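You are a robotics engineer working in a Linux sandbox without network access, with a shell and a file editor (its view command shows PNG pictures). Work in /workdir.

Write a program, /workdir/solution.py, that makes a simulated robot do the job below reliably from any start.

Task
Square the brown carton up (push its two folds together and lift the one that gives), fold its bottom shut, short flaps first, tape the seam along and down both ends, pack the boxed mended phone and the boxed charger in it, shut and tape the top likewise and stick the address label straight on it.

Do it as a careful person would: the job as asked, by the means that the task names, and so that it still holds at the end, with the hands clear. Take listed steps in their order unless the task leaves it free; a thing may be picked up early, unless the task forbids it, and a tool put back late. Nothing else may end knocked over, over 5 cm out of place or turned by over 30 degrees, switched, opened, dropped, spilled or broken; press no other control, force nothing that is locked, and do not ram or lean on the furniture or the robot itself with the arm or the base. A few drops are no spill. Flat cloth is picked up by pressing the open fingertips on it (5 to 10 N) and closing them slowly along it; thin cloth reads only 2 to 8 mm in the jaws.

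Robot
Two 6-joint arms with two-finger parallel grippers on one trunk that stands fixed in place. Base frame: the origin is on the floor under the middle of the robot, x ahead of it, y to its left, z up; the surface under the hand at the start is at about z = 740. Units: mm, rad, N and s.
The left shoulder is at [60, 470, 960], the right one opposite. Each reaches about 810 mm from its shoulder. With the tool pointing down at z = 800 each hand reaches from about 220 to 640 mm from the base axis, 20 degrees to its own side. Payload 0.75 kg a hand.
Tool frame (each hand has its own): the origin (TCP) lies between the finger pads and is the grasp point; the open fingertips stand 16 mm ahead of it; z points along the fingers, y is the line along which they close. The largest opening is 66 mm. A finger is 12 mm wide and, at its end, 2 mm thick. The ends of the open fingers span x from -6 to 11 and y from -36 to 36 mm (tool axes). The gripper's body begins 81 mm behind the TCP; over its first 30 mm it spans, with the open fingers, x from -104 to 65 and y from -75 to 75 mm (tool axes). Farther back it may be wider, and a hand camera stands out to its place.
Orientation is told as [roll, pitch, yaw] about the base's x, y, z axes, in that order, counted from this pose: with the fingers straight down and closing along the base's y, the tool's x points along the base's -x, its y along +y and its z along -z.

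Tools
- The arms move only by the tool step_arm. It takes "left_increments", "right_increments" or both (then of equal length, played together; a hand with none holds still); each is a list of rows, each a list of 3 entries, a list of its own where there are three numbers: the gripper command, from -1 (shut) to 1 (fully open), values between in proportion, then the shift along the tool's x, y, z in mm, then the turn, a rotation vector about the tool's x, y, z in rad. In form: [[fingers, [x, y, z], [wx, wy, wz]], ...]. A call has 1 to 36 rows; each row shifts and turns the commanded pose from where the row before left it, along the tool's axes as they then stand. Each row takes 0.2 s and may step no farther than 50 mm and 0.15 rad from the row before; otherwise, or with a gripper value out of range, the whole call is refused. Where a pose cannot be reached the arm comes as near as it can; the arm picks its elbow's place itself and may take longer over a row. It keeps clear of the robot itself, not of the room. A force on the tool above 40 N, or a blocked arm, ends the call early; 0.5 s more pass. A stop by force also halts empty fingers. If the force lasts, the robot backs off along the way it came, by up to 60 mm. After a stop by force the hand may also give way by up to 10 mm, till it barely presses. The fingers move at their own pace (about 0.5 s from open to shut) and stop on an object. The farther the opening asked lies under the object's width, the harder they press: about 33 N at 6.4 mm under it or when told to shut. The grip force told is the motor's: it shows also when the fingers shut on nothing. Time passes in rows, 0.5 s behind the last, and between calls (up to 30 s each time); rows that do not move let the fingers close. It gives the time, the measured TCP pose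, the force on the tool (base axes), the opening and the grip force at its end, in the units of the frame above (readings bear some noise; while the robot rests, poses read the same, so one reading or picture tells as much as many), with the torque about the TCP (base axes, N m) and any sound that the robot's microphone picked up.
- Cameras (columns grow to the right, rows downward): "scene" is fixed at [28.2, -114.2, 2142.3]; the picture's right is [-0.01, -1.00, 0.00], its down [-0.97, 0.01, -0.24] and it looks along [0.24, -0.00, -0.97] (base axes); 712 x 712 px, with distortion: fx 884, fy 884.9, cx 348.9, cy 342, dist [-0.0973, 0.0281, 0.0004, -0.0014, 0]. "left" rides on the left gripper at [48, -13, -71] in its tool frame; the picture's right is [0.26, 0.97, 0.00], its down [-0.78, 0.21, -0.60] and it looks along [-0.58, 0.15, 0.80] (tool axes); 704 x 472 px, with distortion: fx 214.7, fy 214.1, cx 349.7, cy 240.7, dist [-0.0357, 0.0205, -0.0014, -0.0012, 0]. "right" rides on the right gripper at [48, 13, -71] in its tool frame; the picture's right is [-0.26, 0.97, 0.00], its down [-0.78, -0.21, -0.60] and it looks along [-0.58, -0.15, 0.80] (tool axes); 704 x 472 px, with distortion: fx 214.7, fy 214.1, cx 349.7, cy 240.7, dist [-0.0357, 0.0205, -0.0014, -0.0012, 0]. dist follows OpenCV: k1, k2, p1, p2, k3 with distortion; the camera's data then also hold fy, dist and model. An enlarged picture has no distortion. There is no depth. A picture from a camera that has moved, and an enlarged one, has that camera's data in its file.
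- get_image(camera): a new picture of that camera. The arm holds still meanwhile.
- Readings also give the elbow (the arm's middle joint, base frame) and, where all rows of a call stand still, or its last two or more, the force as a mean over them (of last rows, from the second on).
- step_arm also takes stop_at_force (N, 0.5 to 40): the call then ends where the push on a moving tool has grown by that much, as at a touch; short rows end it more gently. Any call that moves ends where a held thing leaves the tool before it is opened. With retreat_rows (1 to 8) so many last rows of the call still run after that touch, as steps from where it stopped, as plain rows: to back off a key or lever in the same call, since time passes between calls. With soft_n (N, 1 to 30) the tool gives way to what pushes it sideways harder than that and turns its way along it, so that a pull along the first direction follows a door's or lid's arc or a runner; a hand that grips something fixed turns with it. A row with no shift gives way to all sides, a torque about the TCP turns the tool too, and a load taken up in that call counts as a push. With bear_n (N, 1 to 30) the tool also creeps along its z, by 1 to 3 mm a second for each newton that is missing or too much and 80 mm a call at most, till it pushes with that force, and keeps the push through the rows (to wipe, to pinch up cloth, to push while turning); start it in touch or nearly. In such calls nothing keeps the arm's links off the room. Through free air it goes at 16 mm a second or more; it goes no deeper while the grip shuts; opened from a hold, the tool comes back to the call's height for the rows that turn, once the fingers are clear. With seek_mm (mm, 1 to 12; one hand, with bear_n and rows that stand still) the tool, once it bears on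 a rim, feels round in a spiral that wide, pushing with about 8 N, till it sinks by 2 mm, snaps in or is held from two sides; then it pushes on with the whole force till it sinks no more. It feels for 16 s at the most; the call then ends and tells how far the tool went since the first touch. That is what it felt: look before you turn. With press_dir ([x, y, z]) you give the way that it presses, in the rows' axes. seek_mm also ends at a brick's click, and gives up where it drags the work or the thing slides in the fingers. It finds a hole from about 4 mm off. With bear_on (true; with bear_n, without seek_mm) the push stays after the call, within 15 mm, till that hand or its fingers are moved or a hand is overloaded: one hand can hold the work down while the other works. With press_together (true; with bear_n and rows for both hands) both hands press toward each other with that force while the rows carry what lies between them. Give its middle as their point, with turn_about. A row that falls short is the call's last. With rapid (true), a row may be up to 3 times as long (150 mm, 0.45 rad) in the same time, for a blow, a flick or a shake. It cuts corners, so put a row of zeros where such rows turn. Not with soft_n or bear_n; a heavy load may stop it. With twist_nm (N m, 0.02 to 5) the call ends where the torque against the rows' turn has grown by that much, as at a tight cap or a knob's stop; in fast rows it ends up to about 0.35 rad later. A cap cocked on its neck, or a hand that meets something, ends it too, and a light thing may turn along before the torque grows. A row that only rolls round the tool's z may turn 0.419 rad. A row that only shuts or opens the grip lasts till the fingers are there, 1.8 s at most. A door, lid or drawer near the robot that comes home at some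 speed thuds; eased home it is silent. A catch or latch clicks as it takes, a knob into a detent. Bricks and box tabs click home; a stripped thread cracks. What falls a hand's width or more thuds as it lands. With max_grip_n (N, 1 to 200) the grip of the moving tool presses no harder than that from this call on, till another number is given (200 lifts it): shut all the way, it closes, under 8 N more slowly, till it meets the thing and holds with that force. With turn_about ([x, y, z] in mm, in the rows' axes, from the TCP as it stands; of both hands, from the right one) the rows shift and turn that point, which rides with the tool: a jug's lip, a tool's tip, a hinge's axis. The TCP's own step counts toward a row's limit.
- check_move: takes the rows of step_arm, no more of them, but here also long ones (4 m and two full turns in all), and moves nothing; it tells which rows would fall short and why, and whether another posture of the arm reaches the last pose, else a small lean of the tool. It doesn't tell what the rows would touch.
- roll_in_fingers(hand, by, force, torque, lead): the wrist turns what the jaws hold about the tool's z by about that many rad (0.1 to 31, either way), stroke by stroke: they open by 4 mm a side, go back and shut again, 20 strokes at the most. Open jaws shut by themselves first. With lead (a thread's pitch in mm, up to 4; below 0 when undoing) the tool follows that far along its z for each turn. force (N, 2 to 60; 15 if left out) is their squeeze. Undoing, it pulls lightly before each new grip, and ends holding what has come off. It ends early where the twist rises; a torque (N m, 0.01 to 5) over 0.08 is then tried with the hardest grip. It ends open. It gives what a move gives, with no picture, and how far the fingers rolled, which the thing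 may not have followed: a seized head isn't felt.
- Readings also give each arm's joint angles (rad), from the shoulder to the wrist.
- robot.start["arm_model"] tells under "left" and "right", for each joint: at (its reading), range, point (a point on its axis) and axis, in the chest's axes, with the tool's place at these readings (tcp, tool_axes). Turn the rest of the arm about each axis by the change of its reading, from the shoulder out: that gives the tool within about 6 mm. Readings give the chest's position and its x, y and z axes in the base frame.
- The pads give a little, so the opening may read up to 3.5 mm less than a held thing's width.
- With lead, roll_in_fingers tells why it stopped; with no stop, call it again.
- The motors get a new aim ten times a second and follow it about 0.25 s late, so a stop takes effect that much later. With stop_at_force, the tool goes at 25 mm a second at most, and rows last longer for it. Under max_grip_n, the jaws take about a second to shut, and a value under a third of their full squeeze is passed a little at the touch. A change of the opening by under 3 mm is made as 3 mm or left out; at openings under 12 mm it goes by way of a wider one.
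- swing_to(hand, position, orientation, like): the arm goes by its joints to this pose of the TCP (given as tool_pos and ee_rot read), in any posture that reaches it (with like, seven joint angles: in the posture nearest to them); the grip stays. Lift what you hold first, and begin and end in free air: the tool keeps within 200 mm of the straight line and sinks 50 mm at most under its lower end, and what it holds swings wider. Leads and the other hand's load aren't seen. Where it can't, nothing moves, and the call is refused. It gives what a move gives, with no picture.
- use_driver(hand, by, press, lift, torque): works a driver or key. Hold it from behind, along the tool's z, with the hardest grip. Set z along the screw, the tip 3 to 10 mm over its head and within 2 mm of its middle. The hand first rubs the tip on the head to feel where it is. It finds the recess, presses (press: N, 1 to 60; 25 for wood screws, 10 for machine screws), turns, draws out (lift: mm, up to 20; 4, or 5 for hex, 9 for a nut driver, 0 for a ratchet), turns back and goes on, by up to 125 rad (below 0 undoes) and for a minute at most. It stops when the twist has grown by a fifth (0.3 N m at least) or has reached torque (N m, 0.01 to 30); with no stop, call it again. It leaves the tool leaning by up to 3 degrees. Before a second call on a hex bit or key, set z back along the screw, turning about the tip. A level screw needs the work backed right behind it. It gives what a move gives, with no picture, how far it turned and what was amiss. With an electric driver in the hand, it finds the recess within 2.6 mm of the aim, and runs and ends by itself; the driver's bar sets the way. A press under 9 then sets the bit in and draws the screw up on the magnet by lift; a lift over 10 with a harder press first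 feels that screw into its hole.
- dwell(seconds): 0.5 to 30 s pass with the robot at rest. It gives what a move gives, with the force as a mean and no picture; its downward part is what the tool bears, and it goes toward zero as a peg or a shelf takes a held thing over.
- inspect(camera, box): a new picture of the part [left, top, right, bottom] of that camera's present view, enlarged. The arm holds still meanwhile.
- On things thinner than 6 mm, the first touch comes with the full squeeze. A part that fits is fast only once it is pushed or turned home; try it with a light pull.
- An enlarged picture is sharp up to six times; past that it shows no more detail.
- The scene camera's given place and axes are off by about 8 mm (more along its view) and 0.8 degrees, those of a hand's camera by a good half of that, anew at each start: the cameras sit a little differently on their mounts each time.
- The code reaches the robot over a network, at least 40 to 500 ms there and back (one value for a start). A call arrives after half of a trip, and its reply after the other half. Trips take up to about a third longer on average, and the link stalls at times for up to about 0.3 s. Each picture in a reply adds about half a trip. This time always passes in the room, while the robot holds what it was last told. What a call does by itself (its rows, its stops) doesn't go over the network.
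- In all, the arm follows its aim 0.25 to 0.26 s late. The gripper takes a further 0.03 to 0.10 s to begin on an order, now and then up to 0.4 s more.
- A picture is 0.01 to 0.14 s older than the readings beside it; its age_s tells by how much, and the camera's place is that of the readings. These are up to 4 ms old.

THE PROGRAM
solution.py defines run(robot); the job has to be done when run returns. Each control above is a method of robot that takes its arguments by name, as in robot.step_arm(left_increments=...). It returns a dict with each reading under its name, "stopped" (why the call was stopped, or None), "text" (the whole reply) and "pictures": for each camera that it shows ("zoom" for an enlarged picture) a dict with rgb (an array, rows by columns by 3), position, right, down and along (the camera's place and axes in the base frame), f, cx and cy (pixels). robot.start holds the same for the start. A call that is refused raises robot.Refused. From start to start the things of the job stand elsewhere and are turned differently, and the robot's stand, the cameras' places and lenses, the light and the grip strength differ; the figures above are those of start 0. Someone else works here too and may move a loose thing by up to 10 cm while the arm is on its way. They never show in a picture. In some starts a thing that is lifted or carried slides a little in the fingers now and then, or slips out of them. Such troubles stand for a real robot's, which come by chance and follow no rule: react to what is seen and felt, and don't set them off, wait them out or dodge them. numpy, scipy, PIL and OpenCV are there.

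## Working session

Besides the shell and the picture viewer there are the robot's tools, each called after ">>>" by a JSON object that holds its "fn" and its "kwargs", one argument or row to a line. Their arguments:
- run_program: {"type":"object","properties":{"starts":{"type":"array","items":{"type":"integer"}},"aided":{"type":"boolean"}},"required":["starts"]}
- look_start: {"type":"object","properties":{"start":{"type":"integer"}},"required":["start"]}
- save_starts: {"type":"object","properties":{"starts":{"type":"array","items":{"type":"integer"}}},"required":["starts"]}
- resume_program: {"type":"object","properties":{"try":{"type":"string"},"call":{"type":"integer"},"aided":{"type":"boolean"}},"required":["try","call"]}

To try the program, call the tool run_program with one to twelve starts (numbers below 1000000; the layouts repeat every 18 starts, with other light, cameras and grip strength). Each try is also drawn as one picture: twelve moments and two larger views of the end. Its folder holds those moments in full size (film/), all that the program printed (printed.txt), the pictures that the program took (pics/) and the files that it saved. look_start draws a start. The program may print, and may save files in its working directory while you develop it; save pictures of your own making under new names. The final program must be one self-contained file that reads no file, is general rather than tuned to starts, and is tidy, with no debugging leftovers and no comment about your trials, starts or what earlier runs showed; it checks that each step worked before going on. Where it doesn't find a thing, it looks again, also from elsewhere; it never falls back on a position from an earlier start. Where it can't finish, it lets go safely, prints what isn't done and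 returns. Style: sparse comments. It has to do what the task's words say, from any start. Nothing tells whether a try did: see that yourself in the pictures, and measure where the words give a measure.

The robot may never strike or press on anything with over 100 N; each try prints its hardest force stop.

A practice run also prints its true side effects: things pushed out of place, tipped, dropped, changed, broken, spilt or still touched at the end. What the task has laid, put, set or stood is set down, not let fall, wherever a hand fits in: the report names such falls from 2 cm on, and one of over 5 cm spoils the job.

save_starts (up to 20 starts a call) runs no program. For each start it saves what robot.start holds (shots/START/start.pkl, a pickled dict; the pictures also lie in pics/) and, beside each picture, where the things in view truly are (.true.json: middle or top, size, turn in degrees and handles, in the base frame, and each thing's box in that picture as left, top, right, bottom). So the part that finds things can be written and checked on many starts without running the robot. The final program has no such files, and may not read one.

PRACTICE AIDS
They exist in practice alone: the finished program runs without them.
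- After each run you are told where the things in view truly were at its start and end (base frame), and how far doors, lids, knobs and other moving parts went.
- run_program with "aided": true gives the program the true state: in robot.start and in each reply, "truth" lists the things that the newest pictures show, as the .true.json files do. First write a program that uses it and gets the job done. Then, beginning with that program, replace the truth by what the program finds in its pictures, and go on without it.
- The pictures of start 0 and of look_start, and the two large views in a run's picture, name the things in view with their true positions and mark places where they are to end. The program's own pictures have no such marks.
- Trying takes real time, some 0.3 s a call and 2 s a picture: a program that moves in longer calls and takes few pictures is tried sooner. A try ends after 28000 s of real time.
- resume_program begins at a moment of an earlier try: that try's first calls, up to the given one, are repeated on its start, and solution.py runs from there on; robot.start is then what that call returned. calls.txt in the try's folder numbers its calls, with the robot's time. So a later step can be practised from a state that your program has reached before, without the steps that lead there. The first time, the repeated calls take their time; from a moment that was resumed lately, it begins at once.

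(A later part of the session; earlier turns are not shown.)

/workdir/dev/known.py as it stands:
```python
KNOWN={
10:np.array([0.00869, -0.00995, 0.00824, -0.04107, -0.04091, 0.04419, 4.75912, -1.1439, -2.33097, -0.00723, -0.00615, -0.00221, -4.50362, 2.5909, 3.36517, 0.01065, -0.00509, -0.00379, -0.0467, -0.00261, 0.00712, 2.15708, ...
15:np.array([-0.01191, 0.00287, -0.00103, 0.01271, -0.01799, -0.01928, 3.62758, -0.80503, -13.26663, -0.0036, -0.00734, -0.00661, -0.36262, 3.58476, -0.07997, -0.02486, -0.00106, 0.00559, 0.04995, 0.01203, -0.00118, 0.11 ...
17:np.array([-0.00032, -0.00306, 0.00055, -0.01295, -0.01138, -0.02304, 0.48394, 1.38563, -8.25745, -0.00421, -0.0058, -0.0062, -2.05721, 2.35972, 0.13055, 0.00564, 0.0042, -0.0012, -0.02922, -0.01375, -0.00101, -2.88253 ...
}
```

```bash
cd /workdir && cat b.sh && wc -l dev/*.py && ls runs | tail -8
```

```text
#!/bin/bash
cd /workdir; R="RESUME=None"
if [ "$1" = -r ]; then
  f=$(find runs/$2* -name "mark_$3.pkl" | head -1)
  R=$(python3 -c "
import base64,pickle,sys
n,c,st=pickle.load(open('$f','rb'));print('RESUME=%r'%base64.b64encode(pickle.dumps(('$4' or n,c,st))));print('call',c,file=sys.stderr)")
  shift 4
fi
(cat dev/lib0.py dev/lib1.py dev/cal.py dev/known.py dev/plan.py "$@"; echo "$R"; cat dev/h.py) > solution.py; python3 -m py_compile solution.py; date
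   71 dev/cal.py
   57 dev/design.py
   30 dev/e1.py
   18 dev/e10.py
    9 dev/e11.py
   25 dev/e12.py
   34 dev/e2.py
   22 dev/e3.py
   37 dev/e4.py
   12 dev/e5.py
   16 dev/e6.py
   25 dev/e7.py
   21 dev/e8.py
   30 dev/e9.py
   69 dev/fake.py
   30 dev/fit1.py
   25 dev/fit2.py
   29 dev/fit3.py
   28 dev/fit4.py
   21 dev/fit5.py
   24 dev/h.py
    5 dev/known.py
   25 dev/lay.py
   38 dev/lib0.py
  172 dev/lib1.py
    8 dev/off.py
   69 dev/plan.py
   59 dev/s1.py
   24 dev/s2.py
   49 dev/s3.py
   42 dev/s4.py
   40 dev/s5.py
   27 dev/s6.py
   36 dev/s7.py
   43 dev/s8.py
   14 dev/t_cal.py
   54 dev/t_cal2.py
 1338 total
036_start17
037_start17
038_start17
039_start17
040_start17
041_start17
042_start17
043_start17
```

```bash
cd /workdir && cat dev/lib0.py dev/lib1.py
```

```text
import numpy as np, json, cv2
from scipy.spatial.transform import Rotation as Rot
R0=np.diag([-1.,1,-1])
np.set_printoptions(precision=1,suppress=True,linewidth=200)
def toR(e): return Rot.from_euler('xyz',e).as_matrix()@R0
def toE(R): return Rot.from_matrix(R@R0).as_euler('xyz')
def V(*a): return np.array(a,float)
def unit(v): return np.asarray(v,float)/np.linalg.norm(v)
def rot(axis,deg): return Rot.from_rotvec(unit(axis)*np.radians(deg)).as_matrix()
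X,Y,Z=np.eye(3)
def rv(R): return Rot.from_matrix(R).as_rotvec()
def Rx(a): c,s=np.cos(a),np.sin(a); return np.array([[1,0,0],[0,c,-s],[0,s,c]])
def Ry(a): c,s=np.cos(a),np.sin(a); return np.array([[c,0,s],[0,1,0],[-s,0,c]])
def Rz(a): c,s=np.cos(a),np.sin(a); return np.array([[c,-s,0],[s,c,0],[0,0,1]])
SH={'left':V(60,470,960),'right':V(60,-470,960)}
SG={'left':V(-1,1,1,-1,1,-1),'right':np.ones(6)}
JI=[0,1,3,4,5,6]
LO=V(-3.054,-1.815,0.035,-3.054,-1.832,-3.054);HI=V(3.054,1.221,3.106,3.054,2.199,3.054)
def fk(h,q,full=False):
    R1=Rz(q[0]);R2=R1@Ry(q[1]);e=SH[h]+R2@V(59.55,0,300);R3=R2@Ry(q[2]);w=e+R3@V(0,0,300)
    R4=R3@Rz(q[3]);R5=R4@Ry(q[4]);R=R5@Rz(q[5]);p=w+R[:,2]*199.8
    if full: return p,R,[SH[h],SH[h],e,w,w,w],[Z,R1[:,1],R1[:,1],R3[:,2],R4[:,1],R[:,2]]
    return p,R
def wrap(a): return (a+np.pi)%(2*np.pi)-np.pi
def ik(h,p,R,near):
    w=p-R[:,2]*199.8-SH[h];q0=np.arctan2(w[1],w[0]);r=np.hypot(w[0],w[1]);d=np.linalg.norm(w)
    a=np.hypot(59.55,300);off=np.arctan2(59.55,300)
    c=np.clip((d*d-a*a-300**2)/(2*a*300),-1,1);b=np.arccos(c)
    q1=np.arctan2(r,w[2])-np.arctan2(300*np.sin(b),a+300*c)-off;q2=b+off
    M=(Rz(q0)@Ry(q1+q2)).T@R
    q4=np.arccos(np.clip(M[2,2],-1,1));q3=np.arctan2(M[1,2],M[0,2]);q5=np.arctan2(M[2,1],-M[2,0])
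    out=[]
    for s in ((q3,q4,q5),(q3+np.pi,-q4,q5+np.pi)):
        q=V(q0,q1,q2,*s);q[[3,5]]=near[[3,5]]+wrap(q[[3,5]]-near[[3,5]]);out.append(q)
    return min(out,key=lambda q:np.abs(q-near).sum())
def jac(h,q):
    p,R,P,A=fk(h,q,True)
    return np.array([np.r_[np.cross(a,p-o),a] for o,a in zip(P,A)]).T
import pickle
TIP=16.0
def aim(z,y):
    z=unit(z);y=unit(y-z*(np.dot(y,z)));return np.c_[np.cross(y,z),y,z]
def gravity(h,q):
    p,R,P,A=fk(h,q,True);e,w=P[2],P[3]
    ms=[(0.8,(SH[h]+e)/2,1),(0.9,(e+w)/2,2),(0.9,w+R[:,2]*90,5)]
    return V(*[sum(m*np.cross(x-P[j],-9.81e-3*Z)@A[j] for m,x,k in ms if k>=j) for j in range(6)])
def band(h,q,weight=0):
    g=gravity(h,q);w=jac(h,q)[2]*-weight/1000
    return (V(.0036,.0154,.005,.006,.007,.005)+g*V(0,.0035,.0028,.012,.0065,0)+w*V(0,.0075,.005,.009,.01,0),
            V(-.0034,-.0085,-.0133,-.004,-.005,-.005)+g*V(0,.0015,.003,.011,.006,0)+w*V(0,.002,.003,.012,.01,0))
def slerp(Ra,Rb,t): return Ra@Rot.from_rotvec(rv(Ra.T@Rb)*t).as_matrix()
class Arm:
    weight=0
    def __init__(s,h): s.h=h;s.grip=1.0;s.y=np.zeros(15);s.side=np.full(6,.5)
    def fk(s,q): p,R=fk(s.h,q+s.y[:6]);return p+s.y[12:],R
    def ik(s,p,R,near): return ik(s.h,p-s.y[12:],R,near+s.y[:6])-s.y[:6]
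    def margin(s,way,q):
        m=9
        for i,w in enumerate(way):
            q=s.ik(w[0],w[1],q)
            m=min(m,(q-LO).min(),(HI-q).min(),q[2]-.36,abs(q[4])+.1)
        return m
    def posture(s,way):
        """Joint angles at the way's first pose from which all of it stays within the joints' ranges."""
        q=s.ik(way[0][0],way[0][1],s.qd);other=q*V(1,1,1,1,-1,1)+V(0,0,0,np.pi,0,np.pi)
        both=[np.r_[p[:3],wrap(p[3:])] for p in (q,other)]
        return max(both,key=lambda p:min(s.margin(way,p),.25)-.01*np.abs(p-s.qd).sum())
class Failed(Exception): pass
class Rig:
    def enter(s,h,way):
        a=s.arm[h];q=a.posture(way);m=a.margin(way,q)
        if m<.2: print('margin',h,round(m,2),q.round(2).tolist())
        if m<0: raise Failed(f'the {h} arm cannot reach')
        s.swing(h,way[0][0],way[0][1],like=q)
    def __init__(s,robot):
        s.robot=robot;s.seen={};s.arm={h:Arm(h) for h in SH};s.read(robot.start)
        for a in s.arm.values():
            a.cmd=fk(a.h,a.q-np.mean(band(a.h,a.q),0)*0);a.des=(a.p,a.R);a.qd=a.q.copy()
        s.x=np.zeros(36)
    def setcal(s,x):
        s.x=x
        for h,a in s.arm.items(): a.y=x[AT[h]:][:15];a.des=a.fk(a.qd)
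        s.read(s.last)
    def read(s,r):
        if 'left_tool_pos' in r:
            for h,a in s.arm.items():
                a.raw=(V(*r[h+'_tool_pos']),toR(r[h+'_ee_rot']));a.q=ik(h,*a.raw,V(*r[h+'_joint angles'])[JI]*SG[h]);a.p,a.R=a.fk(a.q)
                a.f=V(*r[h+'_contact_force']);a.gap=r[h+'_finger_gap'];a.t=V(*r[h+'_ft_torque'])
            s.clock=r['clock']
        if 'truth' in r: s.truth={t['name'].replace('brown carton ',''):t for t in r['truth']};s.seen.update(s.truth)
        if 'left_tool_pos' in r: s.last=r
        if 'scene' in r.get('pictures',{}): s.scene=r['pictures']['scene']
        return r
    def swing(s,h,p,R,like=None):
        a=s.arm[h];q=a.ik(V(*p),R,a.qd if like is None else like);pc,Rc=fk(h,q);j=np.zeros(7);j[JI]=q*SG[h]
        r=s.read(s.robot.swing_to(hand=h,position=pc.tolist(),orientation=toE(Rc).tolist(),like=j.tolist()))
        a.cmd=(pc,Rc);a.side=np.clip(.5+(q-a.qd)/.002,0,1);a.des=(V(*p),R);a.qd=q
        if r['stopped']: print('swing stopped',r['stopped']);a.cmd=a.raw;a.des=(a.p,a.R);a.qd=a.q
        return r
    def play(s,paths,chunk=None,**kw):
        """paths: hand -> list of (p,R,grip), one for each row"""
        n=len(next(iter(paths.values())));cm={};chunk=chunk or (4 if any(s.arm[h].weight>3 for h in paths) else 36)
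        for h,path in paths.items():
            a=s.arm[h];q=a.qd;side=a.side;out=[];bad=None
            for p,R,g in path:
                qn=a.ik(p,R,q)
                if np.linalg.norm(a.fk(qn)[0]-p)>1 or (qn<LO).any() or (qn>HI).any() or np.abs(qn-q).max()>.4: bad=(h,p,qn.round(2).tolist())
                neg,pos=band(h,qn,a.weight)
                side=np.clip(side+(qn-q)/0.002,0,1);q=qn
                out.append((*fk(h,q-(neg+(pos-neg)*side)),g,q,side))
            cm[h]=out
            if bad: raise Failed(f'IK {bad}')
        for i in range(0,n,chunk):
            args={}
            for h in paths:
                p0,Ra=s.arm[h].cmd;rows=[];cm[h+'line']=[(p0,Ra)]
                for p,R,g,q,side in cm[h][i:i+chunk]:
                    d=Ra.T@(p-p0);w=rv(Ra.T@R)
                    d*=min(1,49.9/max(1e-9,np.linalg.norm(d)));w*=min(1,.1499/max(1e-9,np.linalg.norm(w)))
                    rows.append([float(g),d.tolist(),w.tolist()]);p0=p0+Ra@d;Ra=Ra@Rot.from_rotvec(w).as_matrix()
                    cm[h+'line'].append((p0,Ra))
                args[h+'_increments']=rows
            r=s.read(s.robot.step_arm(**args,**kw))
            k=len(rows)-1
            if r['stopped']:
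                import re
                m=re.search(r'row (\d+)',r['stopped'])
                if m: k=int(m.group(1))-1
                if 'stop_at_force' not in kw or 'as was asked' not in r['stopped']: print('STOP',r['stopped'])
            for h in paths:
                a=s.arm[h];line=cm[h+'line'];a.cmd=line[k+1]
                a.des=paths[h][i+k][:2];a.grip=paths[h][i+k][2];a.qd,a.side=cm[h][i+k][3:]
                if r['stopped']:
                    u=line[k+1][0]-line[k][0];t=1+(a.p-a.des[0])@u/max(u@u,1e-6) if u@u>.01 else 1
                    a.cmd=(line[k][0]+u*t,slerp(line[k][1],line[k+1][1],np.clip(t,0,1)))
                    if 'now the measured' in r['stopped']: a.cmd=fk(h,a.q-np.mean(band(h,a.q),0))
                    a.des=(a.p.copy(),a.R.copy());a.qd=a.q.copy()
            if r['stopped']:
                if 'passed its limit' in r['stopped'] or 'blocked' in r['stopped']: raise Failed(r['stopped'])
                break
        return r
    def line(s,h,way,step=30,turn=.11,n=None):
        a=s.arm[h];p0,Ra=a.des;g=a.grip;out=[];q=a.qd
        for w in way:
            p=p0 if w[0] is None else V(*w[0]);R=Ra if len(w)<2 or w[1] is None else w[1]
            if len(w)>2: g=w[2]
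            k=n or max(1,int(np.ceil(max(np.linalg.norm(p-p0)/step,np.linalg.norm(rv(Ra.T@R))/turn))))
            for more in range(4):
                rows=[(p0+(p-p0)*(i+1)/k,slerp(Ra,R,(i+1)/k),g) for i in range(k)];qs=[q]
                for r in rows: qs.append(a.ik(r[0],r[1],qs[-1]))
                jump=np.abs(np.diff(qs,axis=0)).max()
                if n or jump<.2: break
                k=int(np.ceil(k*min(jump/.17,2)))
            out+=rows;p0,Ra=p,R;q=qs[-1]
        return out
    def go(s,h,*way,step=30,turn=.11,**kw): return s.play({h:s.line(h,way,step,turn)},**kw)
    def both(s,L,R,step=30,turn=.11,**kw):
        P={'left':[],'right':[]};keep={h:(a.des,a.grip,a.qd) for h,a in s.arm.items()}
        for wl,wr in zip(L,R):
            n=max(len(s.line('left',[wl],step,turn)),len(s.line('right',[wr],step,turn)))
            for h,w in (('left',wl),('right',wr)):
                P[h]+=s.line(h,[w],n=n);s.arm[h].des=P[h][-1][:2];s.arm[h].grip=P[h][-1][2]
                for r in P[h][-n:]: s.arm[h].qd=s.arm[h].ik(r[0],r[1],s.arm[h].qd)
        for h,a in s.arm.items(): a.des,a.grip,a.qd=keep[h]
        return s.play(P,**kw)
    def sync(s,h): a=s.arm[h];s.swing(h,*a.des)
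    def trim(s,h):
        a=s.arm[h];a.cmd=(a.cmd[0]+a.p-a.des[0],a.R@a.des[1].T@a.cmd[1])
    def touch(s,h,d,force=5,step=4):
        r=s.go(h,(s.arm[h].des[0]+d,),step=step,stop_at_force=force);return bool(r['stopped'])
    def fingers(s,h,g,**kw):
        s.arm[h].grip=g;return s.read(s.robot.step_arm(**{h+'_increments':[[g,[0,0,0],[0,0,0]]]},**kw))
    def pic(s,cam='scene'): return s.read(s.robot.get_image(camera=cam))['pictures'][cam]
    def zoom(s,c,half,cam='scene'):
        P=s.scene;d=V(*c)-P['position'];z=d@P['along']
        u,v=P['cx']+P['f']*(d@P['right'])/z,P['cy']+P['f']*(d@P['down'])/z;k=half*P['f']/z
        H,W=P['rgb'].shape[:2];k=min(k,W/2-1);u=np.clip(u,k,W-k);v=np.clip(v,k,H-k)
        return s.read(s.robot.inspect(camera=cam,box=[int(u-k),int(v-k),int(u+k),int(v+k)]))['pictures']['zoom']
    def tip(s,h): a=s.arm[h];return a.p+a.R[:,2]*TIP
    def say(s,tag,*hands):
        t=s.truth;o=f'{tag} t={s.clock}'
        for h in hands: a=s.arm[h];o+=f' |{h[0]} {s.tip(h).round().astype(int).tolist()} e{(a.p-a.des[0]).round().astype(int).tolist()} F{a.f.round().astype(int).tolist()} g{a.gap}'
        c=t.get('brown carton')
        if c: o+=f" | box{c['centre']} y{c['yaw']} t{c['tilt']}"
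        o+=' | '+' '.join(''.join(w[0] for w in k.split())+'='+str(v['now']) for k,v in sorted(t.items()) if 'now' in v and abs(v['now'])>1.5 and k!='back wall')
        print(o.replace(', ',',').replace('.0,',',').replace('.0]',']').replace('.0 ',' '))
def at(tip,R,*g): return (V(*tip)-R[:,2]*TIP,R,*g)
PARK={'left':V(.55,-.8,2.0,0,1.5,0),'right':V(-.55,-.8,2.0,0,1.5,0)}
VIEWS={'left':[[-.6,.52,.73,-.05,1.94,.54],[-.23,.25,1.87,-1.16,1.13,1.99],[.4,-.04,2.39,-.9,1.2,1.75],[.05,.24,1.79,-.88,1.35,-.54],
  [-.53,.14,2.01,-1.44,.83,-1.12],[-.61,-.03,1.85,-.93,.36,.96],[-1.38,-.25,2.2,1.13,.75,-1.13],[-1.3,-.07,2.11,.88,1.01,-2.26]],
 'right':[[1.59,-.3,2.25,-1.17,1.43,1.36],[1.32,-.03,2.39,-1.59,.45,1.5],[.73,.36,1.11,-.44,1.96,2.03],[.42,.47,1.03,.87,1.6,.73],
  [.02,.27,1.85,.93,1.29,-1.7],[-.54,.08,2.33,1.12,1.63,.23],[.6,.07,2.16,1.46,.52,.83],[-.37,-.72,2.38,1.05,1.07,.39]]}
def joint_path(h,qa,qb,n): return [h.fk(qa+(qb-qa)*(i+1)/n) for i in range(n)]
def joints(g,goal,grip=None):
    n=2
    while True:
        P={h:[g.arm[h].des]+joint_path(g.arm[h],g.arm[h].qd,V(*q),n) for h,q in goal.items()}
        if all(np.linalg.norm(a[0]-b[0])<38 and np.linalg.norm(rv(a[1].T@b[1]))<.12 for p in P.values() for a,b in zip(p[1:],p[2:])) and all(np.abs(V(*q)-g.arm[h].qd).max()/n<.14 for h,q in goal.items()): break
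        n+=1
    return g.play({h:[(p,R,g.arm[h].grip if grip is None else grip) for p,R in P[h][1:]] for h in P})

def frame(g):
    t=g.truth.get('brown carton') or g.seen['brown carton'];c=V(*t['centre']);yaw=np.radians(t['yaw']);u=V(np.cos(yaw),np.sin(yaw),0)
    return V(c[0],c[1],740),u,np.cross(Z,u)
def lean(d,al): return -Z*np.cos(np.radians(al))+d*np.sin(np.radians(al))
def drag(g,goal,gyaw):
    c,u,v=frame(g);u2=rot(Z,gyaw)@X;k=110
    R=aim(-Z,-u);R2=aim(-Z,-u2);goal=V(*goal,740)
    g.swing('right',*at(c+u*k+Z*120,R));g.go('right',at(c+u*k+Z*25,R,1));g.go('right',at(c+u*k+Z*7,R),step=5);g.say('press','right')
    g.go('right',at(goal+u2*k+Z*7,R2),step=12);g.say('dragged','right');g.go('right',at(goal+u2*k+Z*80,R2))
```

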